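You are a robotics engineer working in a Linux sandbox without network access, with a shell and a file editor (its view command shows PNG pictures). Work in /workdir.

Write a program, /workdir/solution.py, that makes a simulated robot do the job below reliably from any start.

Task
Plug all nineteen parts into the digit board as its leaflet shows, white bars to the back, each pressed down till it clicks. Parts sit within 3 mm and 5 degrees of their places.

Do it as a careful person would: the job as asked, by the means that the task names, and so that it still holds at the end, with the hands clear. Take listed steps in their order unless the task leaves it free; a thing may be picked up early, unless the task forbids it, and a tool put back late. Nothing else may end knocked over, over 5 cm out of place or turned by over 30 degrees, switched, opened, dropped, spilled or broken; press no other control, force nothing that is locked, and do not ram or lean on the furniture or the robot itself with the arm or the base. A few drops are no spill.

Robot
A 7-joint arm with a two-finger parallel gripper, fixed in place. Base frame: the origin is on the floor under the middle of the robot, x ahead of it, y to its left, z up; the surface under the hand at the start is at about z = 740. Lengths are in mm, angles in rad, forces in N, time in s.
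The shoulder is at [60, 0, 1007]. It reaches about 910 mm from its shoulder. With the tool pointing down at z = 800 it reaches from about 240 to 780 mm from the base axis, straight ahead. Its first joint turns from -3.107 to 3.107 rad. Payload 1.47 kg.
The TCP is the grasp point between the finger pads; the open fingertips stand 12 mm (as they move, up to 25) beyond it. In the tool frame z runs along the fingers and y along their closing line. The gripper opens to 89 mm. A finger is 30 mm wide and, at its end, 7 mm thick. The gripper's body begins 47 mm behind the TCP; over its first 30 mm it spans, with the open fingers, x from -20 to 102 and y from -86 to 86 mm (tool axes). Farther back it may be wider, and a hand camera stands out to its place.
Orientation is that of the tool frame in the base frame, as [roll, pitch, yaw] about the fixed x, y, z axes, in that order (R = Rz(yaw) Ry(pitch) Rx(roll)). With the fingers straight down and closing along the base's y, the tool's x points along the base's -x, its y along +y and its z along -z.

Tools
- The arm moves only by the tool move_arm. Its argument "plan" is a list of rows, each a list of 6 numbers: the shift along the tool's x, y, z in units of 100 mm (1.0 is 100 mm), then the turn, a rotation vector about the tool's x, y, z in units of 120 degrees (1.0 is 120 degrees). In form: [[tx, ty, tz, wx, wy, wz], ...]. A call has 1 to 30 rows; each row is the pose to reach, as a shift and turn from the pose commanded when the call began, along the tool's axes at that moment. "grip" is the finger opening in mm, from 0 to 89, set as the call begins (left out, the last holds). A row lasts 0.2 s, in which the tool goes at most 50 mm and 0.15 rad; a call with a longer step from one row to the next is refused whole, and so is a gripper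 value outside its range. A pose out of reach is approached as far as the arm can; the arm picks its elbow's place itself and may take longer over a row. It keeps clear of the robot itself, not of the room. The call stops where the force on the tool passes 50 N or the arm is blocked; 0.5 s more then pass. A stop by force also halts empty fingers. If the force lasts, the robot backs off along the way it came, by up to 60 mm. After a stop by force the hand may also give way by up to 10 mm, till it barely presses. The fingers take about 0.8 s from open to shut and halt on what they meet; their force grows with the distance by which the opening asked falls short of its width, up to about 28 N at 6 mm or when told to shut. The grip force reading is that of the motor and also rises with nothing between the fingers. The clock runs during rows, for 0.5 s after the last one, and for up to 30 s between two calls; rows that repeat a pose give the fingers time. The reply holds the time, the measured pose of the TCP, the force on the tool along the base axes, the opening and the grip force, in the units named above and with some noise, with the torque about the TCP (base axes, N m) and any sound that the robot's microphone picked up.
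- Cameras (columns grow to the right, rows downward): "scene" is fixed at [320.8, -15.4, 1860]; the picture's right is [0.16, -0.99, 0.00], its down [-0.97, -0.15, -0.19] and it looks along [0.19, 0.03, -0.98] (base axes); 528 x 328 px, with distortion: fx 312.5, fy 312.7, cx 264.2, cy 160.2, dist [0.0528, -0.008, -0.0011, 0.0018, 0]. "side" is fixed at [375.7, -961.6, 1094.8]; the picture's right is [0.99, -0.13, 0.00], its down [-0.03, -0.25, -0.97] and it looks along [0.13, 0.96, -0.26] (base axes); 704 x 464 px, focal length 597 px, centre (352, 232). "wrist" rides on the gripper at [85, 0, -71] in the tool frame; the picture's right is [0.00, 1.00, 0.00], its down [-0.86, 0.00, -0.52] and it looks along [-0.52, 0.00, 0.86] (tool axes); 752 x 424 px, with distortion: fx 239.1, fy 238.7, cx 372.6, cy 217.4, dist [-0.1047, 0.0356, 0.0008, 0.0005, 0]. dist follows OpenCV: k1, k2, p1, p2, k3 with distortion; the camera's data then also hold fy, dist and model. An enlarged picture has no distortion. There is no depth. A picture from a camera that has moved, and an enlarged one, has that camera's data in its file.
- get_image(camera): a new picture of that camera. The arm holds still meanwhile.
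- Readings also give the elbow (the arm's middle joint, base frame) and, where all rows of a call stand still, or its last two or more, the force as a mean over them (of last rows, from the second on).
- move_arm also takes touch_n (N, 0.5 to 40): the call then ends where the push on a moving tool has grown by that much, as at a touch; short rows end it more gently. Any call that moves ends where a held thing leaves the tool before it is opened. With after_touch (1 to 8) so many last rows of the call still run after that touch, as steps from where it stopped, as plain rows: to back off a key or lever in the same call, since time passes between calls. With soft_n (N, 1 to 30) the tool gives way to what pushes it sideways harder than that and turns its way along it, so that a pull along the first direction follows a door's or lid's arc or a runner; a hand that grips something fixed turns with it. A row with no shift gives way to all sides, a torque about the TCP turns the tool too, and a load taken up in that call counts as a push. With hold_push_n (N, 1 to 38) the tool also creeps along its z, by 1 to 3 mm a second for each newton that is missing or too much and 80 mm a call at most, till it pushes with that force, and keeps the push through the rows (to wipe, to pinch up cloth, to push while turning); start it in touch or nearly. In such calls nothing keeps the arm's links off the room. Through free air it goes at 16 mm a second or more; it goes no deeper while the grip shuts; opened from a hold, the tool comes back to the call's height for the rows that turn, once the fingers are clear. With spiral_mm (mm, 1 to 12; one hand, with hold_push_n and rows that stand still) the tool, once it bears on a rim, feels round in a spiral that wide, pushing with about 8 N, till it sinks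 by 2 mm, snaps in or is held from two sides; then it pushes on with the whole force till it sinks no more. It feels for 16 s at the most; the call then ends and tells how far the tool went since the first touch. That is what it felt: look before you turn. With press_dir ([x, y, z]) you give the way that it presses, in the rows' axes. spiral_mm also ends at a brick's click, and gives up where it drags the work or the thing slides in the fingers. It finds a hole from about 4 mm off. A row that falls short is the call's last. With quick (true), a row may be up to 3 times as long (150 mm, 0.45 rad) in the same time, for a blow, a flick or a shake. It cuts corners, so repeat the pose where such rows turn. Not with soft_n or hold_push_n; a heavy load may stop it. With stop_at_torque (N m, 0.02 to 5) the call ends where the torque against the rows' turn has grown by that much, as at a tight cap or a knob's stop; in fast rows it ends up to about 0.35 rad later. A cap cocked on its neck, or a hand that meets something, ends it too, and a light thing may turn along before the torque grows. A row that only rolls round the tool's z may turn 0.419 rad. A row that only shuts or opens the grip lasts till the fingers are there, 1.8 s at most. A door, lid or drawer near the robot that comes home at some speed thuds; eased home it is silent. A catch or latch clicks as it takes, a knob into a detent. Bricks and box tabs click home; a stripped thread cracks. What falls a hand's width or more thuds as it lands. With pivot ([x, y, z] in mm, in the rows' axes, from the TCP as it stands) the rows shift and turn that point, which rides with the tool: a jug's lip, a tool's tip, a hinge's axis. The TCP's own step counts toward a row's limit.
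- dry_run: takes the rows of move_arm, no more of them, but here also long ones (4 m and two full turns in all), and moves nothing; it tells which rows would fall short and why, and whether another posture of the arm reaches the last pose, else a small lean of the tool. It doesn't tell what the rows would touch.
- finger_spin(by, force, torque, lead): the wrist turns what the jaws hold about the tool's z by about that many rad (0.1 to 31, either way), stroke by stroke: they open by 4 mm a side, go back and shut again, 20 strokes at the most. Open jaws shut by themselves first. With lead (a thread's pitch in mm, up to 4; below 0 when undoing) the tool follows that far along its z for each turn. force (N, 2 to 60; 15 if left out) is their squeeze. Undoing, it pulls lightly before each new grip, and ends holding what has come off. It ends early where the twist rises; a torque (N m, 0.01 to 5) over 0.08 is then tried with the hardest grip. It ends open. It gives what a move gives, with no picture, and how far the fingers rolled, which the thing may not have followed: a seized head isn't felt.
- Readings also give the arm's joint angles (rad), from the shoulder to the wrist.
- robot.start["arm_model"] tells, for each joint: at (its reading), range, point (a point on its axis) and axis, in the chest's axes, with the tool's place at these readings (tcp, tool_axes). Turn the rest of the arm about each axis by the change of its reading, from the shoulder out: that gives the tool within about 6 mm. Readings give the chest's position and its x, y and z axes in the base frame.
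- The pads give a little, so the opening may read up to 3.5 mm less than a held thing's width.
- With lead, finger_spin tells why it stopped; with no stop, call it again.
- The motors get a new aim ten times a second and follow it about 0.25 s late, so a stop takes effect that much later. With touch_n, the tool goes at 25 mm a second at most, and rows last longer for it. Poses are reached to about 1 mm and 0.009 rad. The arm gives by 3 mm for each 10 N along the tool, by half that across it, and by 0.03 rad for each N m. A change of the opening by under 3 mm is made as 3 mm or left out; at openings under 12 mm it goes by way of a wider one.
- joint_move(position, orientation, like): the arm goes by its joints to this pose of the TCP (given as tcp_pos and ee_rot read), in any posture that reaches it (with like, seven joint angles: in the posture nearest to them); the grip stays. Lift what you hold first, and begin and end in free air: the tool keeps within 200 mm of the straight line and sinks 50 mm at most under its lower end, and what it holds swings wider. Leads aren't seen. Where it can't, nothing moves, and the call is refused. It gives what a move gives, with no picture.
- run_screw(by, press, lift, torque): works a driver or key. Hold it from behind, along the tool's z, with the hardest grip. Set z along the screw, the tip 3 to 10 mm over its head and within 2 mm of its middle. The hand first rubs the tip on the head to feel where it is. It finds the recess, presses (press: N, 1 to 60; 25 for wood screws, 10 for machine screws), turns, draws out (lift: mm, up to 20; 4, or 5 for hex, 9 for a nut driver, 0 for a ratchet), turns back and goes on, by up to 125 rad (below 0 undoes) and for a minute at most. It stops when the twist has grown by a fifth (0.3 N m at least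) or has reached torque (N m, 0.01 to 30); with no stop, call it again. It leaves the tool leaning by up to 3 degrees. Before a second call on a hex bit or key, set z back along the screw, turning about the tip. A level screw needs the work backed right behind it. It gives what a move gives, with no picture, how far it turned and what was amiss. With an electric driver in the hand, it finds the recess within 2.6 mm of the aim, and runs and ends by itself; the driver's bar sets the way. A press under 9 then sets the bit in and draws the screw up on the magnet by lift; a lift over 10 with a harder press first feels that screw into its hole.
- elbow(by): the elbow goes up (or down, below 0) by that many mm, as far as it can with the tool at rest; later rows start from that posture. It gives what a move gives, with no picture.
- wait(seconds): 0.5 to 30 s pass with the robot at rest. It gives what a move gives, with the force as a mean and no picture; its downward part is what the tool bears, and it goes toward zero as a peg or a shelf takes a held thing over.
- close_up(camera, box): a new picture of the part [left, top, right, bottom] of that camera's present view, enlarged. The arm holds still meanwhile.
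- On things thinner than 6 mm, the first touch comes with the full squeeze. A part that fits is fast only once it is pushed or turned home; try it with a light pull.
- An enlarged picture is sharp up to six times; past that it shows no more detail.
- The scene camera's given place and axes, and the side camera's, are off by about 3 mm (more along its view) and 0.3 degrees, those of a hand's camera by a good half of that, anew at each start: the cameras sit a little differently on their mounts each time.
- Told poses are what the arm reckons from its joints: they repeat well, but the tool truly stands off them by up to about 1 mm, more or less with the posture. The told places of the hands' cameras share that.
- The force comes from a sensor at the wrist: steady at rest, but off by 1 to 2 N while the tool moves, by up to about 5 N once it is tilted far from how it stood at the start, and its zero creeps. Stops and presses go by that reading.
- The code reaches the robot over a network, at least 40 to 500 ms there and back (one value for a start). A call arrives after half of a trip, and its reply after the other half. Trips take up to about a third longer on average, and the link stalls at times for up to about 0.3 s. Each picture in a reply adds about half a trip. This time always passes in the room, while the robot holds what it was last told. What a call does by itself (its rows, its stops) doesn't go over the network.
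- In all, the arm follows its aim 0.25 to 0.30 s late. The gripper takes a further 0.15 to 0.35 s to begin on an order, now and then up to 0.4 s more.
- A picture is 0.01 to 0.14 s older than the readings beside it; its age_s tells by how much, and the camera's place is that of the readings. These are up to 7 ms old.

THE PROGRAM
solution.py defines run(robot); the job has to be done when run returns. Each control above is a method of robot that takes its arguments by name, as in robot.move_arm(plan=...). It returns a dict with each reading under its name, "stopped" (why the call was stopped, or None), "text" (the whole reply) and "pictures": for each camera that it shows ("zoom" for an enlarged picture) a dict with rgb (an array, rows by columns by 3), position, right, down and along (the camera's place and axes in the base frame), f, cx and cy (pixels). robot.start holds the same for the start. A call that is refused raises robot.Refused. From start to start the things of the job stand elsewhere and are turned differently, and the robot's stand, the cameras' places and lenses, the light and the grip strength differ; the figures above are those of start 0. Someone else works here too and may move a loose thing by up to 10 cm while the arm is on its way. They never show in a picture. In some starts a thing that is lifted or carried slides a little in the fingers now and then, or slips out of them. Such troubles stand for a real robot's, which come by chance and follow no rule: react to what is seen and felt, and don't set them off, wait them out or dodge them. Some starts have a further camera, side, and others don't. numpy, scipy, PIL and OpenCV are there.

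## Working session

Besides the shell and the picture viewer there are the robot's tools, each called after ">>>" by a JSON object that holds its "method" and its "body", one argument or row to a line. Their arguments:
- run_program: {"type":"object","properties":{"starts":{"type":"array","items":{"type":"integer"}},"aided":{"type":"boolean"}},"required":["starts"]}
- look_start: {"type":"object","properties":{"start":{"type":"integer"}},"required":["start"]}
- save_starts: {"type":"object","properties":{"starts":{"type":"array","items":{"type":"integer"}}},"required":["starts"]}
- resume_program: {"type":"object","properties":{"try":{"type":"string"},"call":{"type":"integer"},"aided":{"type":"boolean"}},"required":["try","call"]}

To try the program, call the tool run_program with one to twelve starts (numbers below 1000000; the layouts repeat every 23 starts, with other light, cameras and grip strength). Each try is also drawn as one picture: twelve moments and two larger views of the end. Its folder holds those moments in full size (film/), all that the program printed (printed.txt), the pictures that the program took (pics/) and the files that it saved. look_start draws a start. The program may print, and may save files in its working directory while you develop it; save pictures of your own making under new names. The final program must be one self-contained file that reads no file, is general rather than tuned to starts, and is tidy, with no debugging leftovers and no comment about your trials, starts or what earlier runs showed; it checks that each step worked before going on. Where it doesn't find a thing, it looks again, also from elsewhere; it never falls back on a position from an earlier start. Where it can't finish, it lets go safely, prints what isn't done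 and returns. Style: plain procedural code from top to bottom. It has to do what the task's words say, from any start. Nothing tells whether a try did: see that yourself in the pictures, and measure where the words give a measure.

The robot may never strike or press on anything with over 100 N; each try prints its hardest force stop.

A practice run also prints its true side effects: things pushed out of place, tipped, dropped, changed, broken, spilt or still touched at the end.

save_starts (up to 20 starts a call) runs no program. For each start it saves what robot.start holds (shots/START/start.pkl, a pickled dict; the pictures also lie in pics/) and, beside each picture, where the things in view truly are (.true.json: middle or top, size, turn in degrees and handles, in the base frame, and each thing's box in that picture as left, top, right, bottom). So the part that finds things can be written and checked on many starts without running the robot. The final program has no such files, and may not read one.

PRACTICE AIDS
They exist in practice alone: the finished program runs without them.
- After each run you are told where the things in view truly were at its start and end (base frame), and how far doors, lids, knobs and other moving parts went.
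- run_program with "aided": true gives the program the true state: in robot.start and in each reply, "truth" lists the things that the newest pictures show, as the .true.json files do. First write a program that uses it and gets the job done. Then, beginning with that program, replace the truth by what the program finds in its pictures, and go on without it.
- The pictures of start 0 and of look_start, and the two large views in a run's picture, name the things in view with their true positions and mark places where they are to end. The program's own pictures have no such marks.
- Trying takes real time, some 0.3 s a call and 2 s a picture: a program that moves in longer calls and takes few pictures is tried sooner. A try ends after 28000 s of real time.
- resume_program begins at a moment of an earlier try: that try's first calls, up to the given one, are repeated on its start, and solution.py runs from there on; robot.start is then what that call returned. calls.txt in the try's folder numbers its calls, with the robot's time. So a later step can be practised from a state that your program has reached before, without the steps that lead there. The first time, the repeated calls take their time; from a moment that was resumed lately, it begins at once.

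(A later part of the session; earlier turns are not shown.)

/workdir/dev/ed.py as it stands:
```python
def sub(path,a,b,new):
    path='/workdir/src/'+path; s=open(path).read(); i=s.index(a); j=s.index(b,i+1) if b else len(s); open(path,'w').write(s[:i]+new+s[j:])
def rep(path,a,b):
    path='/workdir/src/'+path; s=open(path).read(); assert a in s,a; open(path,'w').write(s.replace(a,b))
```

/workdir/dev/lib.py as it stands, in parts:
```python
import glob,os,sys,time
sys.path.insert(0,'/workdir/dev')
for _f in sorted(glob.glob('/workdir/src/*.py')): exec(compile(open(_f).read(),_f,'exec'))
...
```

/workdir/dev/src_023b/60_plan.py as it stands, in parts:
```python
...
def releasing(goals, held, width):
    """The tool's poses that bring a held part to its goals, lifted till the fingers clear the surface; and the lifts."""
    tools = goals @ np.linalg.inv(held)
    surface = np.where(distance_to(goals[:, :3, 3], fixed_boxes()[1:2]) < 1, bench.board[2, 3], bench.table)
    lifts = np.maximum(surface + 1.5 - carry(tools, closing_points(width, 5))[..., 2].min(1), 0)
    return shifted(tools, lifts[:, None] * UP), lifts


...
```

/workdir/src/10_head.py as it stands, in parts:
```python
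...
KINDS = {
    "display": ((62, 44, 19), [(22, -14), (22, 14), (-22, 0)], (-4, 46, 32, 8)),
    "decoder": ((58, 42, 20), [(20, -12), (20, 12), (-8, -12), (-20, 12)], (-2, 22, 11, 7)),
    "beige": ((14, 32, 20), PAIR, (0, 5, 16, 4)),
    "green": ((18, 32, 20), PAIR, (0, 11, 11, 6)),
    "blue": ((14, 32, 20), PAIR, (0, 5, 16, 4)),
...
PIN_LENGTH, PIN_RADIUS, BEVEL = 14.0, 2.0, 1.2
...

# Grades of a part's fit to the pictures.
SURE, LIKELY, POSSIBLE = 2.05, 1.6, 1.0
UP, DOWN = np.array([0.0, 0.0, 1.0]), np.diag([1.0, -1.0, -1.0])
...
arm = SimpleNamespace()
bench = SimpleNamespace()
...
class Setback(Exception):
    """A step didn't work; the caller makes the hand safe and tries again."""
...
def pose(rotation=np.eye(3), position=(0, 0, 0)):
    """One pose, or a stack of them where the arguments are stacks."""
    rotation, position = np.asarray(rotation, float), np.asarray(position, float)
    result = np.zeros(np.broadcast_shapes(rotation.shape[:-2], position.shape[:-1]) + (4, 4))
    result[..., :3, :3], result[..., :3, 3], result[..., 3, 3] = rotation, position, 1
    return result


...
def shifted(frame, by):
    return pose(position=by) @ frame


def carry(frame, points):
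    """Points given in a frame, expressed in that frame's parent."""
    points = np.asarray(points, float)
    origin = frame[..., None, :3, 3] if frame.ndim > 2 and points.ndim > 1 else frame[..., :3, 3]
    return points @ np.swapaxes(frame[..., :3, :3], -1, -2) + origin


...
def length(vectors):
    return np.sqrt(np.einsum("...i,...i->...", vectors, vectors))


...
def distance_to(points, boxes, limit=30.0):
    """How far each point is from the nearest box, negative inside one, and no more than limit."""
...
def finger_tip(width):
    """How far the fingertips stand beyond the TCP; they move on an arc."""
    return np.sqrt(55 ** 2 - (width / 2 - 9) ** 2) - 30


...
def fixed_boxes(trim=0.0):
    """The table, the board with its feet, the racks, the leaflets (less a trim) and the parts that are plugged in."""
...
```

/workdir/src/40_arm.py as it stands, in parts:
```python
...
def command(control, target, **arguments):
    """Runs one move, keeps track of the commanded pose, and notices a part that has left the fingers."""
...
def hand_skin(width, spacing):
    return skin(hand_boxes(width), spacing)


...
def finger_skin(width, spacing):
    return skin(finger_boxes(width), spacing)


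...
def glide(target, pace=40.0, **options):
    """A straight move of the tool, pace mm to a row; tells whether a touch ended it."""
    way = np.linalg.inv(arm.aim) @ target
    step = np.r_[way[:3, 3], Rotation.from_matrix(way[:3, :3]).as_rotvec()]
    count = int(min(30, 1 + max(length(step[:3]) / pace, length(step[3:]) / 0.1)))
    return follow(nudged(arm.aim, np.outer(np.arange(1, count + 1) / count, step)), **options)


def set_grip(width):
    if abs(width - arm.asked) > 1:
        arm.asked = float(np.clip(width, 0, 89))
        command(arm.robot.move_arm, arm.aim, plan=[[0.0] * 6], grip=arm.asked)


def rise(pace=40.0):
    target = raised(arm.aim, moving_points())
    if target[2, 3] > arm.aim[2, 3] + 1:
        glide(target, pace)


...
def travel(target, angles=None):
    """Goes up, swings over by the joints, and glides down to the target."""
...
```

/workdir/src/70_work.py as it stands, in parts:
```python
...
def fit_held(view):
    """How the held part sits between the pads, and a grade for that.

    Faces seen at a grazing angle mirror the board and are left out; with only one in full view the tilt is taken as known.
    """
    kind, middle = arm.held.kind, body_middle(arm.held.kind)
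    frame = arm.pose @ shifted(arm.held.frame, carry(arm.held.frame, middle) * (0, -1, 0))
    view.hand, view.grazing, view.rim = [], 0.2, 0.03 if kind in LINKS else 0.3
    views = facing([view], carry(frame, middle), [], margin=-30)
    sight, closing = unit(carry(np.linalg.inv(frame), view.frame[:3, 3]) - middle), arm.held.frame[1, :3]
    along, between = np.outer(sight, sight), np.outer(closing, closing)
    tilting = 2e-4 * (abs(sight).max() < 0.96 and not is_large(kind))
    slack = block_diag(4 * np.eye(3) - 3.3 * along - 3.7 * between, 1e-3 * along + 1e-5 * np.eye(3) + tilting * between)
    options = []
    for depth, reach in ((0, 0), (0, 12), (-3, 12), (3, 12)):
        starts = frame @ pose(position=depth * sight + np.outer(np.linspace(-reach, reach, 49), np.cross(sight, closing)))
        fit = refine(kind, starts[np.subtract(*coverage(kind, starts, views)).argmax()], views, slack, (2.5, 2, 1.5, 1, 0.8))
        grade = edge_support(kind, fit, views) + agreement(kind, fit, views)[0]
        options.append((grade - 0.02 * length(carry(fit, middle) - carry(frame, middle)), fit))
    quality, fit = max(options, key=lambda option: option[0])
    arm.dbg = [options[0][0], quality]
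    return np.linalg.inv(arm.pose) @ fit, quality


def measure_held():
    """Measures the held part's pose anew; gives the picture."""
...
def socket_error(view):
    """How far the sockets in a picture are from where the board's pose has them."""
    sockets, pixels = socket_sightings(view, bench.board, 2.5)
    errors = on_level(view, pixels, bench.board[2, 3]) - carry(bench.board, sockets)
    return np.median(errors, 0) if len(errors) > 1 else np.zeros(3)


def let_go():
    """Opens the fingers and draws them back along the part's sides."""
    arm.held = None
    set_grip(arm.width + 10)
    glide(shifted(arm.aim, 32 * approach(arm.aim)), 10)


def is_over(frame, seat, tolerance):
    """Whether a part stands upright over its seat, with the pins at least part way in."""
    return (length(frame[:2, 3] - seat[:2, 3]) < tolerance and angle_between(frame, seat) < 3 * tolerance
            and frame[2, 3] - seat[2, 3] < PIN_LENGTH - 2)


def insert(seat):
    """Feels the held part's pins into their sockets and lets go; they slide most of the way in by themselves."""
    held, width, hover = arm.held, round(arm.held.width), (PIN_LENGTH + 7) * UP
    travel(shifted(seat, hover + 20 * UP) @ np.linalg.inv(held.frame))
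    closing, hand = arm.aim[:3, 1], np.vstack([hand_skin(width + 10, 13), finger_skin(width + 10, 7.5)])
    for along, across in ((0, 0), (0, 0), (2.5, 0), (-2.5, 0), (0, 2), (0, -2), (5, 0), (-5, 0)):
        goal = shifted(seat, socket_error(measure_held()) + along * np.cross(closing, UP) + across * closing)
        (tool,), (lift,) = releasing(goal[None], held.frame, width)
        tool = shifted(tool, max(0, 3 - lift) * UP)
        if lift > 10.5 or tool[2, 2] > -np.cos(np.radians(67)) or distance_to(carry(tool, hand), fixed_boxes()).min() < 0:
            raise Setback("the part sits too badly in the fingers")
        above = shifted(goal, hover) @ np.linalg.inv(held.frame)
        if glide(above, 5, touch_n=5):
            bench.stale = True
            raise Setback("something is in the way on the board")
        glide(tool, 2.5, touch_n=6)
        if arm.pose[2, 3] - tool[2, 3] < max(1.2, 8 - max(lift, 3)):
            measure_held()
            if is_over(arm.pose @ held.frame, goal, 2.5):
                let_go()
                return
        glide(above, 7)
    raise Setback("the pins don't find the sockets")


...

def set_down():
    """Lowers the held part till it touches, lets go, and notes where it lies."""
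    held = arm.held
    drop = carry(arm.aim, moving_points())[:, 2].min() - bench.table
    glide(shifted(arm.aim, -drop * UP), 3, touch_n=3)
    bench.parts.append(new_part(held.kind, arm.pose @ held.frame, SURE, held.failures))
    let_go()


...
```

```bash
cd /workdir; for s in 22 7 13 8; do echo "## $s"; grep "TRIAL\|^Try\|plan d\|^==" runs/024_start$s/printed.txt | sed 's/stopped in row 2: it sank and bears again.*/SANK/; s/stopped None//; s/TRIAL //' | cut -c1-200; done; grep -A22 "^t: \|^stopped" runs/024_start22/printed.txt | head -40 | cut -c1-300
```

```text
## 22
== red [72. 22.] t=51.8 call 40 pic 20 wall 156
  plan d3 plug cost 2.9 (2.0) w30 o39.0 lean 30/60 over 6.4 
red A 0 0 lift 6.1: h 6.4 along 0.2 across 0.2 turn 0.3
red A 1 0 lift 6.1: h 6.5 along 0.7 across -0.5 turn 0.3
red A -1 0 lift 6.1: h 13.8 along -1.6 across -0.1 turn 0.3
red A 2 0 lift 6.1: h 7.0 along 1.3 across -0.2 turn 0.4
red A -2 0 lift 6.1: h 13.8 along -1.5 across -0.2 turn 0.3
red A 0 1.5 lift 6.1: h 13.8 along -0.0 across 1.9 turn 0.5
red A 0 -1.5 lift 6.1: h 13.5 along 0.1 across -1.4 turn 0.5
red B 2 0 lift 5.3: h 4.9 along 0.9 across -0.6 turn 0.3
red B -2 0 lift 5.1: h 13.4 along -2.9 across -0.2 turn 0.4 -> h 13.2 along -3.6 across -0.2 turn 0.9 F [-1.0, -0.1, 8.4] dt 3.7  
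red B 0 2 lift 5.2: h 13.5 along -1.2 across 2.8 turn 0.5 -> h 13.4 along -1.6 across 2.8 turn 1.1 F [-0.1, 0.6, 7.7] dt 3.8  
red C 2 0 lift 5.2: h 13.3 along 1.5 across -0.0 turn 0.3 -> h 3.4 along 0.1 across -0.2 turn 2.0 F [0.8, -1.5, 7.9] dt 19.5  
red C -2 0 lift 4.8: h 13.5 along -1.8 across 0.2 turn 0.2 -> h 3.4 along 1.3 across -0.5 turn 2.0 F [0.9, 0.1, 1.2] dt 9.5 stopped SANK
red C 0 2 lift 4.2: h 12.7 along -0.6 across 2.3 turn 0.3 -> h 2.7 along 1.0 across -0.6 turn 1.0 F [0.9, -0.7, 2.4] dt 9.9 stopped SANK
red C 3.5 0 lift 3.0: h 9.8 along 2.4 across 0.6 turn 0.4 -> h 0.3 along 0.4 across -0.1 turn 1.1 F [1.0, 0.9, 1.6] dt 7.1 stopped SANK
red C -3.5 0 lift 3.0: h 9.9 along -3.5 across 0.1 turn 0.3 -> h 1.2 along 0.6 across -0.9 turn 2.3 F [1.2, 0.1, 1.4] dt 10.6 stopped SANK
== black [-72.  22.] t=254.6 call 134 pic 37 wall 457
  plan d19 plug cost 6.7 (3.5) w30 o39.0 lean 30/60 over 6.4 
black A 0 0 lift 6.0: h 6.2 along -0.4 across -0.2 turn 0.1
black A 1 0 lift 6.0: h 6.0 along 0.4 across -0.4 turn 0.3
black A -1 0 lift 6.0: h 13.1 along -1.7 across -0.1 turn 0.2
black A 2 0 lift 6.0: h 13.3 along 2.7 across 0.6 turn 0.1
black A -2 0 lift 6.0: h 13.2 along -2.7 across -0.2 turn 0.4
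black A 0 1.5 lift 6.0: h 6.0 along 0.3 across 0.3 turn 0.6
black A 0 -1.5 lift 6.0: h 13.2 along 0.7 across -1.7 turn 0.3
black B 2 0 lift 6.2: h 13.4 along 2.1 across -0.1 turn 0.5 -> h 13.4 along 2.1 across 0.0 turn 0.4 F [-0.6, 1.1, 7.7] dt 3.8  
black B -2 0 lift 5.9: h 13.0 along -2.2 across -0.1 turn 0.1 -> h 12.8 along -2.0 across -0.3 turn 1.3 F [0.2, -0.8, 6.2] dt 3.8  
black B 0 2 lift 6.0: h 13.1 along -0.2 across 2.0 turn 0.1 -> h 13.1 along -0.3 across 2.1 turn 0.9 F [-0.5, 0.1, 8.7] dt 3.7  
black C 2 0 lift 6.2: h 13.2 along 2.3 across 0.1 turn 0.3 -> h 4.4 along -0.0 across 0.3 turn 1.2 F [1.2, 1.1, 1.7] dt 7.8 stopped SANK
black C -2 0 lift 6.2: h 13.1 along -2.0 across -0.2 turn 0.3 -> h 4.1 along 0.8 across 0.3 turn 1.0 F [0.9, 0.1, 1.8] dt 5.8 stopped SANK
black C 0 2 lift 6.1: h 13.0 along -1.1 across 2.1 turn 0.1 -> h 4.3 along 0.6 across -0.4 turn 0.8 F [1.2, -0.8, 1.6] dt 6.6 stopped SANK
black C 3.5 0 lift 5.9: h 12.9 along 3.3 across -0.1 turn 0.3 -> h 4.0 along 0.6 across 0.5 turn 1.4 F [1.0, 0.6, 1.8] dt 8.1 stopped SANK
black C -3.5 0 lift 5.8: h 12.9 along -3.6 across -0.0 turn 0.2 -> h 3.8 along -0.5 across -0.6 turn 0.8 F [0.4, -0.6, 0.8] dt 6.9 stopped SANK
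== beige [ 28. -46.] t=411.8 call 221 pic 52 wall 711
  plan d33 stage cost 10.7 (5.4) w42 o50.0 lean 5/5 over 99.0 [392. -53. 748.]
  plan d35 plug cost 2.6 (1.5) w32 o41.0 lean 30/60 over 7.9 
beige A 0 0 lift 8.0: h 8.2 along -0.1 across -0.4 turn 0.2
beige A 1 0 lift 8.0: h 8.0 along 0.6 across 0.1 turn 0.2
beige A -1 0 lift 8.0: h 11.7 along 0.0 across 0.0 turn 0.2
beige A 2 0 lift 8.0: h 8.5 along 0.9 across -0.1 turn 0.1
beige A -2 0 lift 8.0: h 13.8 along -1.6 across -0.0 turn 0.2
beige A 0 1.5 lift 8.0: h 11.5 along 0.1 across 0.5 turn 0.5
beige A 0 -1.5 lift 7.9: h 8.0 along 0.3 across -0.1 turn 0.6
beige B 2 0 lift 7.6: h 8.0 along 1.2 across 0.5 turn 0.6
beige B -2 0 lift 7.6: h 13.4 along -2.6 across 0.5 turn 0.3 -> h 13.2 along -3.5 across 1.0 turn 1.5 F [-0.4, 0.8, 7.8] dt 3.8  
beige B 0 2 lift 9.9: h 15.7 along -0.2 across 2.6 turn 0.2 -> h 15.6 along -0.9 across 2.7 turn 0.8 F [-0.7, 0.1, 7.5] dt 3.7  
beige C 2 0 lift 9.6: h 15.2 along 2.5 across -0.0 turn 0.2 -> h 7.5 along 2.1 across -0.5 turn 2.0 F [-3.0, -1.5, 10.7] dt 20.6  
beige C -2 0 lift 9.0: h 14.7 along -1.8 across -0.5 turn 0.1 -> h 7.0 along 1.8 across -0.5 turn 0.9 F [0.5, -0.5, 0.7] dt 8.8 stopped SANK
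beige C 0 2 lift 8.0: h 13.9 along -0.9 across 1.8 turn 0.1 -> h 6.4 along 1.3 across -0.7 turn 0.6 F [0.4, -0.1, 0.8] dt 7.1 stopped SANK
beige C 3.5 0 lift 9.3: h 15.7 along 3.6 across 0.9 turn 0.3 -> h 7.6 along 1.8 across -0.6 turn 1.0 F [0.7, 0.1, 0.8] dt 4.9 stopped SANK
beige C -3.5 0 lift 8.3: h 14.8 along -4.1 across 0.3 turn 0.2 -> h 14.4 along -4.8 across 0.9 turn 1.3 F [1.1, 0.9, 7.6] dt 18.7  
## 7
== red [72. 22.] t=46.0 call 40 pic 20 wall 159
  plan d3 plug cost 2.8 (2.0) w30 o39.0 lean 30/60 over 6.4 
red A 0 0 lift 6.4: h 6.6 along 0.4 across -0.2 turn 0.2
red A 1 0 lift 6.4: h 6.5 along 0.9 across -0.3 turn 0.1
red A -1 0 lift 6.4: h 13.2 along -1.5 across -0.8 turn 0.6
red A 2 0 lift 6.4: h 6.1 along 1.3 across 0.4 turn 0.6
red A -2 0 lift 6.4: h 13.2 along -1.3 across 0.5 turn 0.7
red A 0 1.5 lift 6.3: h 13.2 along 0.2 across 1.4 turn 0.3
red A 0 -1.5 lift 6.4: h 13.2 along -0.3 across -1.4 turn 0.3
red B 2 0 lift 7.4: h 11.4 along 1.3 across 0.3 turn 0.6 -> h 5.6 along 1.2 across 0.3 turn 0.3 F [-0.4, 0.9, 7.4] dt 3.9  
red B -2 0 lift 6.2: h 13.3 along -1.9 across 0.1 turn 0.4 -> h 13.3 along -1.9 across 0.2 turn 1.2 F [-1.2, 0.7, 7.1] dt 3.8  
red B 0 2 lift 5.7: h 13.2 along -0.7 across 2.0 turn 0.1 -> h 13.2 along -0.8 across 1.5 turn 1.2 F [-1.6, 1.0, 7.5] dt 3.9  
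red C 2 0 lift 5.7: h 13.2 along 2.5 across 0.6 turn 0.2 -> h 4.2 along 1.2 across -0.0 turn 1.2 F [-0.5, 0.5, 1.9] dt 4.1 stopped SANK
red C -2 0 lift 5.5: h 13.2 along -3.0 across -0.4 turn 0.1 -> h 3.8 along 1.3 across -0.3 turn 0.9 F [-0.4, -0.3, 1.3] dt 8.8 stopped SANK
red C 0 2 lift 5.0: h 13.1 along -0.8 across 1.5 turn 0.2 -> h 3.3 along 0.5 across -0.1 turn 0.9 F [-0.3, -0.6, 1.0] dt 7.4 stopped SANK
red C 3.5 0 lift 4.9: h 12.8 along 3.0 across -0.2 turn 0.1 -> h 3.2 along 1.6 across 0.8 turn 1.1 F [-0.2, 1.0, 1.1] dt 8.7 stopped SANK
red C -3.5 0 lift 5.0: h 12.2 along -3.3 across -0.1 turn 0.2 -> h 3.6 along 1.1 across -0.4 turn 1.8 F [-0.6, -0.4, 1.7] dt 10.5 stopped SANK
== black [-72.  22.] t=221.4 call 126 pic 35 wall 421
  plan d19 plug cost 1.0 (0.9) w12 o21.0 lean 11/5 over 0.0 
black A 0 0 lift 3.0: h 12.8 along -0.6 across 0.9 turn 0.3
black A 1 0 lift 3.0: h 3.6 along 1.3 across -0.3 turn 0.2
black A -1 0 lift 3.0: h 12.4 along -0.0 across -0.2 turn 0.3
black A 2 0 lift 3.0: h 3.6 along 1.3 across -0.3 turn 0.3
black A -2 0 lift 3.0: h 12.7 along -2.5 across 0.5 turn 0.3
black A 0 1.5 lift 3.0: h 3.3 along 0.7 across 0.3 turn 0.2
black A 0 -1.5 lift 3.0: h 12.7 along 0.6 across -2.1 turn 0.3
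black B 2 0 lift 3.0: h 13.5 along 2.1 across -0.5 turn 0.2 -> h 13.3 along 2.2 across 1.0 turn 0.3 F [-0.7, -1.4, 7.4] dt 3.8  
black B -2 0 lift 3.0: h 13.5 along -2.7 across 0.1 turn 0.3 -> h 13.6 along -2.5 across 1.9 turn 0.4 F [-0.3, -0.3, 8.8] dt 3.8  
black B 0 2 lift 3.0: h 13.8 along 0.3 across 2.3 turn 0.4 -> h 13.5 along 0.3 across 3.5 turn 0.4 F [0.5, -0.6, 6.9] dt 3.6  
black C 2 0 lift 3.0: h 15.1 along 1.4 across 0.0 turn 0.3 -> h 2.0 along -1.3 across -0.3 turn 0.4 F [0.0, -0.2, 1.4] dt 7.0 stopped SANK
black C -2 0 lift 3.0: h 6.9 along -1.0 across 0.4 turn 0.3 -> h 1.3 along -0.5 across 0.0 turn 2.5 F [2.3, -2.7, 8.3] dt 19.5  
black C 0 2 lift 3.0: h 14.4 along 0.5 across 2.2 turn 0.3 -> h 1.2 along -0.3 across -0.2 turn 0.7 F [-0.8, -1.1, 1.9] dt 6.8 stopped SANK
black C 3.5 0 lift 3.0: h 14.0 along 3.7 across 0.4 turn 0.2 -> h 1.0 along 0.4 across -0.2 turn 0.5 F [-0.6, -0.4, 1.3] dt 7.3 stopped SANK
black C -3.5 0 lift 3.0: h 13.7 along -3.2 across 0.9 turn 0.3 -> h 1.0 along -0.2 across 0.1 turn 0.4 F [-0.1, -0.8, 1.6] dt 6.5 stopped SANK
== beige [ 28. -46.] t=396.6 call 215 pic 52 wall 713
  plan d33 stage cost 6.5 (1.3) w32 o41.0 lean 5/5 over 18.8 [ 376. -217.  747.]
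  plan d35 plug cost 2.7 (1.6) w32 o41.0 lean 30/60 over 7.9 
beige A 0 0 lift 7.7: h 7.7 along 0.1 across 0.1 turn 0.3
beige A 1 0 lift 7.7: h 7.9 along 0.6 across -0.0 turn 0.3
beige A -1 0 lift 7.7: h 13.7 along -1.9 across 0.6 turn 0.2
beige A 2 0 lift 7.7: h 13.5 along 1.8 across -0.6 turn 0.5
beige A -2 0 lift 7.7: h 13.5 along -1.7 across 0.2 turn 0.2
beige A 0 1.5 lift 7.7: h 13.5 along -0.0 across 1.9 turn 0.5
beige A 0 -1.5 lift 7.7: h 13.6 along 0.3 across -1.4 turn 0.2
beige B 2 0 lift 7.5: h 11.6 along 1.5 across -0.4 turn 0.2 -> h 5.7 along 1.0 across 0.1 turn 0.8 F [-3.0, 0.4, 8.6] dt 3.9  
beige B -2 0 lift 8.0: h 13.9 along -2.1 across -0.3 turn 0.5 -> h 13.8 along -2.7 across -0.1 turn 1.2 F [-3.0, 0.6, 8.0] dt 3.8  
beige B 0 2 lift 6.1: h 11.8 along -0.5 across 2.7 turn 0.3 -> h 11.7 along -0.5 across 2.6 turn 1.0 F [-1.9, 0.1, 9.1] dt 4.0  
beige C 2 0 lift 6.6: h 12.2 along 2.3 across -0.1 turn 0.2 -> h 4.7 along 0.3 across -0.3 turn 2.8 F [1.8, -1.1, 7.3] dt 19.4  
beige C -2 0 lift 7.7: h 13.3 along -2.0 across 0.1 turn 0.2 -> h 6.0 along 0.4 across -0.0 turn 1.6 F [-0.8, -0.3, 2.0] dt 7.1 stopped SANK
beige C 0 2 lift 7.6: h 13.1 along 0.0 across 1.6 turn 0.2 -> h 5.7 along 0.1 across -0.1 turn 0.7 F [-0.8, -0.9, 1.8] dt 7.4 stopped SANK
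beige C 3.5 0 lift 7.4: h 12.9 along 3.1 across 0.5 turn 0.3 -> h 5.8 along 0.6 across 0.6 turn 1.1 F [-0.5, 0.9, 1.8] dt 7.5 stopped SANK
beige C -3.5 0 lift 7.5: h 12.8 along -3.5 across 0.1 turn 0.2 -> h 6.0 along 0.2 across -0.1 turn 2.1 F [-0.8, 0.0, 1.6] dt 10.6 stopped SANK
Trying again with the beige part: the part slipped.
  plan d48 stage cost 5.8 (0.6) w32 o41.0 lean 0/0 over 9.5 [ 382. -317.  747.]
  plan d50 plug cost 2.7 (1.6) w32 o41.0 lean 30/60 over 7.9 
## 13
== red [72. 22.] t=60.3 call 40 pic 20 wall 164
  plan d3 stage cost 6.1 (0.7) w30 o39.0 lean 0/0 over 0.0 [ 367. -293.  746.]
  plan d5 plug cost 2.9 (2.1) w30 o39.0 lean 30/60 over 6.4 
red A 0 0 lift 7.2: h 7.1 along 0.3 across -0.2 turn 0.3
red A 1 0 lift 7.2: h 7.7 along 0.8 across 0.2 turn 0.1
red A -1 0 lift 7.2: h 13.7 along -1.1 across 0.3 turn 0.3
red A 2 0 lift 7.2: h 7.4 along 1.7 across -0.2 turn 0.2
red A -2 0 lift 7.2: h 13.6 along -2.3 across -0.4 turn 0.3
red A 0 1.5 lift 7.2: h 13.8 along 1.2 across 1.9 turn 0.5
red A 0 -1.5 lift 7.2: h 13.5 along 0.4 across -2.1 turn 0.2
red B 2 0 lift 6.6: h 13.5 along 2.3 across 0.0 turn 0.4 -> h 5.0 along 1.1 across -0.1 turn 0.1 F [-3.3, 0.1, 7.7] dt 4.1  
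red B -2 0 lift 6.4: h 13.6 along -2.0 across -0.0 turn 0.3 -> h 13.6 along -2.4 across 0.0 turn 0.8 F [-1.2, 0.8, 7.7] dt 4.3  
red B 0 2 lift 6.2: h 13.4 along 0.0 across 2.0 turn 0.4 -> h 13.5 along -0.8 across 2.0 turn 1.4 F [0.2, 0.2, 5.2] dt 4.3  
red C 2 0 lift 6.1: h 9.1 along 0.8 across 0.0 turn 0.3 -> h 4.3 along -0.2 across -0.5 turn 0.9 F [1.8, 0.2, 3.0] dt 19.9  
red C -2 0 lift 6.4: h 13.7 along -1.8 across -0.4 turn 0.4 -> h 5.0 along 1.3 across -0.1 turn 1.4 F [-0.1, 0.1, 2.0] dt 6.9 stopped SANK
red C 0 2 lift 5.9: h 13.6 along -0.6 across 2.0 turn 0.1 -> h 4.4 along 0.4 across -0.8 turn 0.7 F [-0.2, -0.4, 1.1] dt 7.7 stopped SANK
red C 3.5 0 lift 5.7: h 13.3 along 3.3 across 0.2 turn 0.1 -> h 4.1 along 1.0 across 0.1 turn 1.5 F [0.1, 0.4, 1.5] dt 5.5 stopped SANK
red C -3.5 0 lift 5.3: h 13.1 along -3.6 across -0.5 turn 0.5 -> h 3.7 along 1.2 across -0.8 turn 0.8 F [-0.1, -0.3, 1.5] dt 10.1 stopped SANK
== black [-72.  22.] t=323.7 call 152 pic 40 wall 545
  plan d21 plug cost 5.9 (3.3) w30 o39.0 lean 65/25 over 0.4 
black A 0 0 lift 3.0: h 3.2 along -0.5 across 0.0 turn 0.3
black A 1 0 lift 3.0: h 3.2 along -0.1 across 0.0 turn 0.4
black A -1 0 lift 3.0: h 13.6 along -1.6 across -0.3 turn 0.2
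black A 2 0 lift 3.0: h 4.0 along 0.8 across 0.7 turn 0.2
black A -2 0 lift 3.0: h 14.1 along -1.5 across 0.3 turn 0.6
black A 0 1.5 lift 3.0: h 14.0 along -0.6 across 1.8 turn 0.2
black A 0 -1.5 lift 3.0: h 13.9 along 0.4 across -1.6 turn 0.4
black B 2 0 lift 3.0: h 14.8 along 1.8 across 0.6 turn 0.3 -> h 14.9 along 1.6 across 0.7 turn 1.1 F [1.5, -0.1, 7.3] dt 4.1  
black B -2 0 lift 3.0: h 14.3 along -2.5 across 0.2 turn 0.2 -> h 14.4 along -2.6 across 0.1 turn 1.1 F [0.5, 0.6, 7.2] dt 4.1  
black B 0 2 lift 3.0: h 12.5 along 0.5 across 0.9 turn 0.3 -> h 1.1 along 0.0 across 0.6 turn 0.7 F [-1.2, 0.1, 8.9] dt 4.2  
black C 2 0 lift 3.0: h 12.9 along 1.5 across -0.2 turn 0.3 -> h 0.9 along 0.6 across -0.2 turn 0.5 F [1.5, -1.5, 8.5] dt 20.2  
black C -2 0 lift 3.0: h 13.8 along -1.9 across 0.6 turn 0.2 -> h 0.7 along 0.8 across 0.1 turn 1.3 F [0.3, 0.2, 1.7] dt 10.3 stopped SANK
black C 0 2 lift 3.0: h 13.9 along -0.4 across 2.0 turn 0.3 -> h 1.1 along 1.2 across 0.2 turn 1.1 F [1.0, 0.6, 1.2] dt 7.6 stopped SANK
black C 3.5 0 lift 3.0: h 14.1 along 2.9 across 0.1 turn 0.4 -> h 1.2 along 0.7 across 0.3 turn 0.7 F [0.9, 0.3, 1.8] dt 6.2 stopped SANK
black C -3.5 0 lift 3.0: h 13.8 along -3.5 across 0.4 turn 0.5 -> h 1.1 along 0.4 across 0.0 turn 1.3 F [0.5, -0.1, 1.0] dt 9.5 stopped SANK
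== beige [ 28. -46.] t=526.8 call 239 pic 55 wall 855
  plan d35 stage cost 11.8 (5.6) w44 o52.0 lean 13/17 over 99.0 [ 390. -161.  747.]
  plan d37 plug cost 2.8 (1.8) w32 o41.0 lean 30/60 over 7.9 
beige A 0 0 lift 10.7: h 14.2 along 0.7 across -0.2 turn 0.1
beige A 1 0 lift 10.7: h 10.1 along 0.8 across 0.3 turn 0.1
beige A -1 0 lift 10.7: h 16.6 along -2.1 across -0.0 turn 0.6
beige A 2 0 lift 10.7: h 11.1 along 1.6 across -0.1 turn 0.4
beige A -2 0 lift 10.7: h 16.5 along -2.2 across -0.2 turn 0.2
beige A 0 1.5 lift 10.7: h 16.6 along 0.2 across 1.9 turn 0.4
beige A 0 -1.5 lift 10.8: h 16.8 along -0.2 across -1.9 turn 0.3
beige B 2 0 lift 9.8: h 15.5 along 2.7 across 0.9 turn 0.6 -> h 7.9 along 1.2 across 0.1 turn 0.1 F [-3.0, 0.5, 8.5] dt 4.0  
beige B -2 0 lift 9.4: h 15.4 along -1.9 across -0.0 turn 0.4 -> h 15.4 along -2.5 across 0.1 turn 1.1 F [-0.6, 0.9, 6.1] dt 4.0  
beige B 0 2 lift 9.5: h 15.3 along 0.4 across 1.6 turn 0.3 -> h 15.2 along -0.3 across 1.5 turn 1.3 F [-1.4, 0.9, 7.8] dt 3.9  
beige C 2 0 lift 9.6: h 9.6 along 1.0 across -0.1 turn 0.1
beige C -2 0 lift 9.5: h 15.4 along -3.1 across -0.3 turn 0.3 -> h 7.8 along 1.4 across -0.7 turn 1.3 F [-0.2, 0.0, 1.4] dt 9.3 stopped SANK
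beige C 0 2 lift 8.9: h 15.1 along -0.5 across 2.1 turn 0.1 -> h 7.2 along 0.7 across -0.3 turn 0.4 F [-0.4, -0.6, 0.9] dt 6.8 stopped SANK
beige C 3.5 0 lift 8.7: h 14.8 along 2.9 across 0.1 turn 0.2 -> h 6.9 along 1.3 across 0.1 turn 1.0 F [0.0, 0.5, 2.6] dt 5.2 stopped SANK
beige C -3.5 0 lift 8.5: h 14.7 along -4.0 across -0.7 turn 0.3 -> h 7.0 along 0.7 across -0.8 turn 1.0 F [-0.5, -0.4, 1.2] dt 10.0 stopped SANK
## 8
== red [72. 22.] t=55.3 call 40 pic 20 wall 166
  plan d3 plug cost 3.0 (2.3) w30 o39.0 lean 30/60 over 6.4 
red A 0 0 lift 7.1: h 7.1 along 0.1 across -0.2 turn 0.1
red A 1 0 lift 7.1: h 7.1 along 1.0 across 0.1 turn 0.1
red A -1 0 lift 7.1: h 14.2 along -1.5 across 0.3 turn 0.1
red A 2 0 lift 7.1: h 13.7 along 2.6 across -0.1 turn 0.1
red A -2 0 lift 7.1: h 14.4 along -2.0 across -0.4 turn 0.6
red A 0 1.5 lift 7.1: h 12.9 along 0.1 across 0.8 turn 0.8
red A 0 -1.5 lift 7.1: h 6.9 along 0.5 across -0.7 turn 0.5
red B 2 0 lift 7.3: h 14.7 along 2.5 across 0.9 turn 0.3 -> h 5.6 along 1.0 across 0.5 turn 0.8 F [-0.8, 1.5, 7.8] dt 3.8  
red B -2 0 lift 6.5: h 13.9 along -2.4 across 0.1 turn 0.4 -> h 14.1 along -3.2 across -0.4 turn 2.0 F [1.1, 0.8, 7.0] dt 4.0  
red B 0 2 lift 6.2: h 13.9 along 0.1 across 2.7 turn 0.2 -> h 13.7 along -0.6 across 2.8 turn 1.5 F [-0.8, 0.4, 7.8] dt 4.0  
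red C 2 0 lift 6.4: h 7.6 along 0.7 across 0.4 turn 0.3 -> h 4.8 along -1.3 across -0.0 turn 0.8 F [2.9, 1.1, 2.8] dt 19.8  
red C -2 0 lift 6.4: h 14.1 along -1.7 across -0.1 turn 0.1 -> h 4.9 along 1.4 across 0.5 turn 1.2 F [0.9, 0.6, -0.2] dt 6.3 stopped SANK
red C 0 2 lift 5.7: h 13.5 along -0.6 across 1.7 turn 0.1 -> h 4.0 along 0.6 across -0.8 turn 0.5 F [1.0, 0.1, -0.5] dt 6.8 stopped SANK
red C 3.5 0 lift 5.5: h 13.5 along 2.8 across -0.1 turn 0.3 -> h 3.7 along 2.2 across -0.7 turn 0.5 F [3.5, -1.6, 3.6] dt 20.1  
red C -3.5 0 lift 5.9: h 13.8 along -4.1 across 0.2 turn 0.3 -> h 4.4 along -8.9 across -0.3 turn 2.6 F [-0.5, 2.9, 5.5] dt 18.9  
Trying again with the red part: the part didn't click home.
  plan d19 plug cost 3.3 (2.5) w30 o39.0 lean 33/60 over 6.4 
== black [-72.  22.] t=345.5 call 166 pic 44 wall 595
  plan d25 plug cost 6.7 (3.2) w30 o39.0 lean 60/30 over 3.2 
black A 0 0 lift 3.0: h 2.8 along 0.2 across 0.0 turn 0.2
black A 1 0 lift 3.0: h 3.3 along 0.9 across 0.2 turn 0.2
black A -1 0 lift 3.0: h 12.9 along -1.6 across 0.2 turn 0.3
black A 2 0 lift 3.0: h 13.2 along 3.1 across 0.2 turn 0.5
black A -2 0 lift 3.0: h 13.1 along -2.1 across -0.3 turn 0.2
black A 0 1.5 lift 3.0: h 2.5 along 0.1 across 0.5 turn 0.3
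black A 0 -1.5 lift 3.0: h 13.0 along -0.1 across -1.6 turn 0.2
black B 2 0 lift 3.0: h 9.1 along 0.8 across 0.1 turn 0.4 -> h 0.9 along 1.0 across 0.2 turn 0.2 F [-0.3, -1.3, 7.6] dt 4.2  
black B -2 0 lift 3.0: h 13.6 along -2.1 across 0.0 turn 0.3 -> h 13.7 along -2.1 across 0.1 turn 0.8 F [-1.1, -1.3, 8.8] dt 4.0  
black B 0 2 lift 3.0: h 13.7 along -0.1 across 2.1 turn 0.6 -> h 13.8 along -0.1 across 2.1 turn 1.6 F [-0.4, -1.1, 7.5] dt 4.0  
black C 2 0 lift 3.0: h 12.6 along 2.0 across 0.0 turn 0.2 -> h 0.3 along 2.6 across 0.1 turn 1.6 F [6.6, -6.0, 4.8] dt 19.8  
black C -2 0 lift 3.0: h 13.1 along -1.3 across 0.2 turn 0.4 -> h 1.2 along 3.6 across 0.4 turn 1.6 F [0.8, -1.1, 0.8] dt 15.9 stopped SANK
black C 0 2 lift 3.0: h 13.2 along -0.0 across 2.2 turn 0.1 -> h 1.2 along 2.7 across -0.1 turn 0.2 F [0.7, -0.9, 0.2] dt 10.3 stopped SANK
black C 3.5 0 lift 3.0: h 3.4 along 2.9 across 0.1 turn 0.0
black C -3.5 0 lift 3.3: h 13.6 along -3.4 across 0.3 turn 0.1 -> h 10.6 along -2.0 across -0.8 turn 4.0 F [0.4, -2.3, 7.2] dt 19.0  
== beige [ 28. -46.] t=591.4 call 280 pic 66 wall 976
  plan d46 stage cost 6.0 (0.8) w32 o41.0 lean 10/10 over 12.7 [370. -86. 747.]
  plan d48 plug cost 2.6 (1.6) w32 o41.0 lean 30/60 over 7.9 
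beige A 0 0 lift 6.1: h 5.5 along 0.1 across 0.2 turn 0.2
beige A 1 0 lift 6.1: h 6.7 along 0.1 across -0.1 turn 0.2
beige A -1 0 lift 6.1: h 6.3 along -0.5 across 0.2 turn 0.2
beige A 2 0 lift 6.1: h 7.0 along 0.2 across 0.1 turn 0.3
beige A -2 0 lift 6.1: h 11.9 along -2.2 across -0.1 turn 0.4
beige A 0 1.5 lift 6.1: h 6.2 along 0.6 across 0.4 turn 0.2
beige A 0 -1.5 lift 6.1: h 11.9 along -0.6 across -1.4 turn 0.3
beige B 2 0 lift 6.4: h 12.3 along 2.3 across 0.3 turn 0.5 -> h 12.3 along 2.1 across 0.1 turn 0.8 F [0.3, 0.3, 7.4] dt 4.1  
beige B -2 0 lift 7.1: h 13.0 along -2.2 across -0.1 turn 0.3 -> h 13.0 along -2.2 across 0.2 turn 1.8 F [-0.9, 0.8, 8.1] dt 3.9  
beige B 0 2 lift 7.7: h 13.7 along -0.2 across 1.3 turn 0.5 -> h 13.6 along -0.8 across 1.6 turn 1.7 F [0.2, 0.9, 6.5] dt 4.0  
beige C 2 0 lift 8.0: h 8.6 along 1.0 across 0.1 turn 0.3 -> h 6.2 along 0.6 across -0.3 turn 1.5 F [-12.3, -7.1, 10.5] dt 19.5  
Trying again with the beige part: the hand didn't get where it was sent.
  plan d56 stage cost 6.2 (0.9) w32 o41.0 lean 15/15 over 12.0 [ 378. -132.  747.]
  plan d58 plug cost 2.6 (1.7) w32 o41.0 lean 30/60 over 7.9 
t: 171.9
tcp_pos: [635.7, -66.8, 789.9]
ee_rot: [3.131, -1.035, -0.021]
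ft_force: [0.8, -1.5, 7.9]
mean force: [0.04, -0.15, 8.29]
ft_torque: [-0.01, 0.11, 0.24]
width: 29.9
grip_force: 23.5
joint angles: [-0.197, 0.737, 0.021, 2.356, -0.147, -0.983, -0.014]
elbow: [291.1, -45.0, 1188.8]
joints allow a turn about the tool's z of: [5.061, -5.061]
the tool went since the first touch: [0.9, 1.4, 0.0]
chest position: [-0.0, 0.0, 1006.8]
chest axes: [[1.0, 0.0, 0.0001], [0.0, 1.0, 0.0], [-0.0001, 0.0, 1.0]]
TRIAL red C 2 0 lift 5.2: h 13.3 along 1.5 across -0.0 turn 0.3 -> h 3.4 along 0.1 across -0.2 turn 2.0 F [0.8, -1.5, 7.9] dt 19.5 stopped None 
   SHORT [635.7  -66.8  805.77] [634.2, -64.7, 800.6] [0.5, 0.5, 1.0] [-0.192, 0.688, 0.023, 2.382, -0.136, -0.949, -0.009] ["joints allow a turn about the tool's z of: [5.236, -5.061]"]
  held d9 [-0.65 -0.24 -0.12] [0.09 1.23 0.3 ] [1.77 1.77] w 29.9 sockets [-0.32 -0.28]
   touch 3 off [-0.13 -0.25  8.71] [0.6, 0.0, 0.9]
TRIAL red C -2 0 lift 4.8: h 13.5 along -1.8 across 0.2 turn 0.2 -> h 3.4 along 1.3 across -0.5 turn 2.0 F [0.9, 0.1, 1.2] dt 9.5 stopped stopped in row 2: it sank and bears again, or is held from two sides; the commanded pose is now the measured one stopped in row 2: it sank and bears again, or is 
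  held d10 [-0.93  0.13 -0.11] [0.16 2.06 0.43] [1.73 1.73] w 29.9 sockets [-0.3  -0.46]
   touch 3 off [ 0.47 -0.09  8.3 ] [0.1, -0.1, 1.5]
TRIAL red C 0 2 lift 4.2: h 12.7 along -0.6 across 2.3 turn 0.3 -> h 2.7 along 1.0 across -0.6 turn 1.0 F [0.9, -0.7, 2.4] dt 9.9 stopped stopped in row 2: it sank and bears again, or is held from two sides; the commanded pose is now the measured one stopped in row 2: it sank and bears again, or is 
  held d11 [-0.75 -0.37 -2.38] [ 0.01  0.08 -0.01] [1.5  1.51] w 29.9 sockets [-0.32 -0.09]
```

```bash
cd /workdir; export OMP_NUM_THREADS=1; grep -h "press 25" runs/023_start16/printed.txt | cut -c1-60 | head -20; cat > /tmp/e.py <<'E'
import sys; sys.path.insert(0,'/workdir/dev')
from ed import *
rep('70_work.py','''        options.append((grade - 0.02 * length(carry(fit, middle) - carry(frame, middle)), fit))''',
'''        options.append((grade - 0.035 * abs(depth) - 0.015 * length(carry(fit, middle) - carry(frame, middle)), fit))''')
rep('70_work.py','4 * np.eye(3) - 3.3 * along - 3.7 * between','4 * np.eye(3) - 3.6 * along - 3.7 * between')
sub('70_work.py','def insert(seat)','def set_down','''def push_down(force, **options):
    """Bears down with so many newtons for a moment; gives the reply's text."""
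    down = (-arm.aim[2, :3]).tolist()
    return command(arm.robot.move_arm, arm.aim, plan=[[0.0] * 6] * 8, hold_push_n=force, press_dir=down, **options)["text"]


def ease_off(height):
    """Lifts the hand after a push, which has left the commanded pose deeper than the measured one."""
    rows = [[*(arm.aim[2, :3] * share * height / 100), 0, 0, 0] for share in (0.2, 0.4, 0.6, 1.0)]
    command(arm.robot.move_arm, shifted(arm.aim, height * UP), plan=np.array(rows).tolist())


def sink_pins(tool, enough):
    """Lowers the tool to a pose; where the pins bear on the rims, it pushes, then feels round. Tells whether they sank."""
    glide(tool, 2.5, touch_n=6)
    level = max(tool[2, 3] + enough, arm.pose[2, 3] - 3.5) if arm.pose[2, 3] < tool[2, 3] + 17 else -np.inf
    for search in ({}, {"spiral_mm": 4}):
        if arm.pose[2, 3] > level:
            push_down(8, **search)
    return arm.pose[2, 3] <= level


def insert(seat):
    """Feels the held part's pins into their sockets and lets go; they slide most of the way in by themselves."""
    held, width, hover = arm.held, round(arm.held.width), (PIN_LENGTH + 7) * UP
    travel(shifted(seat, hover + 20 * UP) @ np.linalg.inv(held.frame))
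    hand = np.vstack([hand_skin(width + 10, 13), finger_skin(width + 10, 7.5)])
    for _ in range(2):
        goal = shifted(seat, socket_error(measure_held()) + PIN_LEAD * np.cross(arm.aim[:3, 1], UP))
        (tool,), (lift,) = releasing(goal[None], held.frame, width)
        tool = shifted(tool, max(0, 3 - lift) * UP)
        if lift > 10.5 or tool[2, 2] > -np.cos(np.radians(67)) or distance_to(carry(tool, hand), fixed_boxes()).min() < 0:
            raise Setback("the part sits too badly in the fingers")
        if glide(shifted(goal, hover) @ np.linalg.inv(held.frame), 5, touch_n=5):
            bench.stale = True
            raise Setback("something is in the way on the board")
        if sink_pins(tool, np.clip(8 - lift, 1.2, 5)):
            measure_held()
            if is_over(arm.pose @ held.frame, goal, 4):
                let_go()
                return
        ease_off(25)
    raise Setback("the pins don't find the sockets")


def press_home(kind, seat, seen):
    """Presses a part down with the fingertips, on either side of its resistor, button or chip, till it clicks.

    A part that was seen standing in its sockets may have clicked before.
    """
    top = KINDS[kind][0][2] + (KINDS[kind][2][3] if kind == "display" else 0)
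    seated = seat @ pose(DOWN, (0, 0, top + finger_tip(20)))
    rise()
    set_grip(20)
    travel(shifted(seated, 15 * UP))
    glide(shifted(seated, -4 * UP), 2, touch_n=2.5)
    home = False
    for force in (25, 34) if -2 < arm.pose[2, 3] - seated[2, 3] < 11 else ():
        heard = push_down(force, soft_n=3)
        clicked = "snap" in heard or "click" in heard
        home = abs(arm.pose[2, 3] - seated[2, 3]) < (2.2 if clicked else 1.5 * (seen and force > 30))
        if home:
            break
    ease_off(50)
    if not home:
        raise Setback("the part didn't click home")


''')
rep('10_head.py','''# Grades of a part's''','''# How far the held part's pins are, towards the camera's side of the hand, from where its outline puts them.
PIN_LEAD = 0.6

# Grades of a part's''')
E
python3 /tmp/e.py; python3 dev/h9.py 022,023 redblack
```

```text
   press 25 -0.5 [-2.7, 1.0, 23.6] 18.4 True
   press 25 -0.4 [-3.3, 1.4, 24.6] 18.4 True
   press 25 -0.6 [-3.7, 1.1, 24.5] 18.4 True
   press 25 -0.5 [-4.1, 1.3, 24.1] 18.4 True
   press 25 -0.4 [-4.2, 1.7, 24.3] 18.9 True
   press 25 -0.5 [-3.2, 1.3, 23.9] 18.4 True
   press 25 -0.3 [-4.3, 2.2, 24.9] 14.3 True
   press 25 -0.3 [-3.3, 1.6, 24.5] 14.0 True
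   press 25 -0.3 [-4.0, 2.2, 24.5] 14.0 True
   press 25 -0.5 [-4.1, 1.0, 24.4] 18.4 True
   press 25 -0.3 [-5.2, 1.3, 25.6] 18.4 True
   press 25 -0.3 [-2.6, 0.6, 23.8] 18.4 True
   press 25 -0.3 [-3.5, 1.7, 24.5] 18.4 True
   press 25 -0.7 [-2.7, 0.5, 23.5] 18.4 True
   press 25 -0.6 [-4.2, 0.4, 24.2] 18.9 True
   press 25 -0.3 [-2.9, 0.0, 23.1] 18.4 True
   press 25 -0.3 [-3.5, 0.0, 24.3] 18.4 True
   press 25 -0.7 [-2.7, 1.2, 23.4] 18.4 True
   press 25 -0.5 [-3.2, 0.3, 23.8] 18.4 True
display 0 2 tries 0 prior [-0.7 -0.2] [0.9 0. ] old [ 0.3 -0.2] [0.6 0.5] new [0.3 0.1] [0.5 0.3] 
display 25 4 tries 0 prior [ 0.1 -0.2] [0.4 0.3] old [0.  0.2] [0.2 0.3] new [-0.   0.1] [0.2 0.3] 
decoder 0 1 tries 0 prior [0.8 0.3] [0. 0.] old [-0.4  0. ] [0. 0.] new [-0. -0.] [0. 0.] 
decoder 25 5 tries 0 prior [-0.1  0.1] [0.9 0.6] old [-0.3  0.6] [0.3 0.3] new [-0.2  0.5] [0.3 0.3] 
beige 0 40 tries 4 prior [0.3 0.2] [1.1 0.4] old [0.4 0.3] [0.8 0.4] new [0.5 0.3] [0.8 0.3] 
beige 25 1 tries 0 prior [-0.4  0.6] [0. 0.] old [0.1 0.9] [0. 0.] new [0.1 0.9] [0. 0.] 
beige 60 1 tries 0 prior [-0.   0.1] [0. 0.] old [-0.2  0.2] [0. 0.] new [-0.1  0.2] [0. 0.] 
green 0 22 tries 4 prior [0.7 0.2] [1.2 0.4] old [0.6 0.4] [0.6 0.5] new [0.6 0.4] [0.6 0.5] 
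green 60 2 tries 0 prior [0.2 0.1] [0.1 0.4] old [0.5 0.1] [0.3 0.2] new [0.4 0.1] [0.2 0.2] 
blue 0 20 tries 3 prior [0.4 0.1] [0.5 0.4] old [0.  0.3] [0.6 0.3] new [0.1 0.3] [0.5 0.3] 
blue 60 4 tries 1 prior [0.2 0. ] [0.4 0.4] old [0.4 0.2] [0.2 0.2] new [0.4 0.2] [0.3 0.2] 
black 0 2 tries 0 prior [0.1 0.5] [0.2 0.2] old [-0.2  0.4] [0.  0.1] new [0.2 0.5] [0. 0.] 
black 60 4 tries 0 prior [0.5 0. ] [1.7 0.3] old [0.2 0.1] [0.5 0.1] new [-0.1  0. ] [0.8 0.1] 
red 0 5 tries 2 prior [-0.2 -0. ] [0.9 0.3] old [-0.2 -0. ] [0.7 0.3] new [-0.2  0.1] [0.6 0.3] 
red 60 1 tries 1 prior [0. 0.] [0. 0.] old [1.4 0.3] [0. 0.] new [0.2 0.3] [0. 0.] 
('023_start13', 99, 5, 'red') 11 [-1.   0.1] [-1.1 -0.2] [-1.1 -0.1] 1.65
('023_start13', 116, 2, 'black') 70 [0.6 0.2] [-0.1  0.1] [0.5 0.1] 1.84
('023_start16', 132, 2, 'red') 10 [-0.1  0.3] [-0.7  0.5] [-0.7  0.6] 1.63
('023_start16', 160, 2, 'black') 6 [0.2 0.7] [-0.2  0.3] [0.2 0.5] 1.55
('023_start22', 134, 5, 'red') 70 [0. 0.] [1.4 0.3] [0.2 0.3] 1.58
('023_start22', 196, 2, 'black') 70 [-1.8 -0.1] [-0.2 -0. ] [-1.5 -0.1] 1.75
('023_start5', 122, 2, 'red') 6 [-1.2 -0.2] [-0.4 -0.2] [-0.  -0.2] 1.44
('023_start5', 126, 2, 'black') 20 [-0.1  0.2] [-0.2  0.4] [0.3 0.5] 1.82
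('023_start7', 128, 2, 'red') 6 [-0.2  0.1] [ 0.2 -0.1] [ 0.1 -0.1] 1.49
('023_start7', 216, 2, 'black') 70 [0.2 0.4] [1. 0.] [ 0.4 -0.1] 1.81
('023_start8', 106, 4, 'red') 17 [ 1.3 -0.4] [ 0.9 -0.1] [0.7 0.4] 1.74
('023_start8', 112, 2, 'black') 75 [ 2.9 -0.4] [-0.1  0.2] [0.2 0.2] 1.6
```

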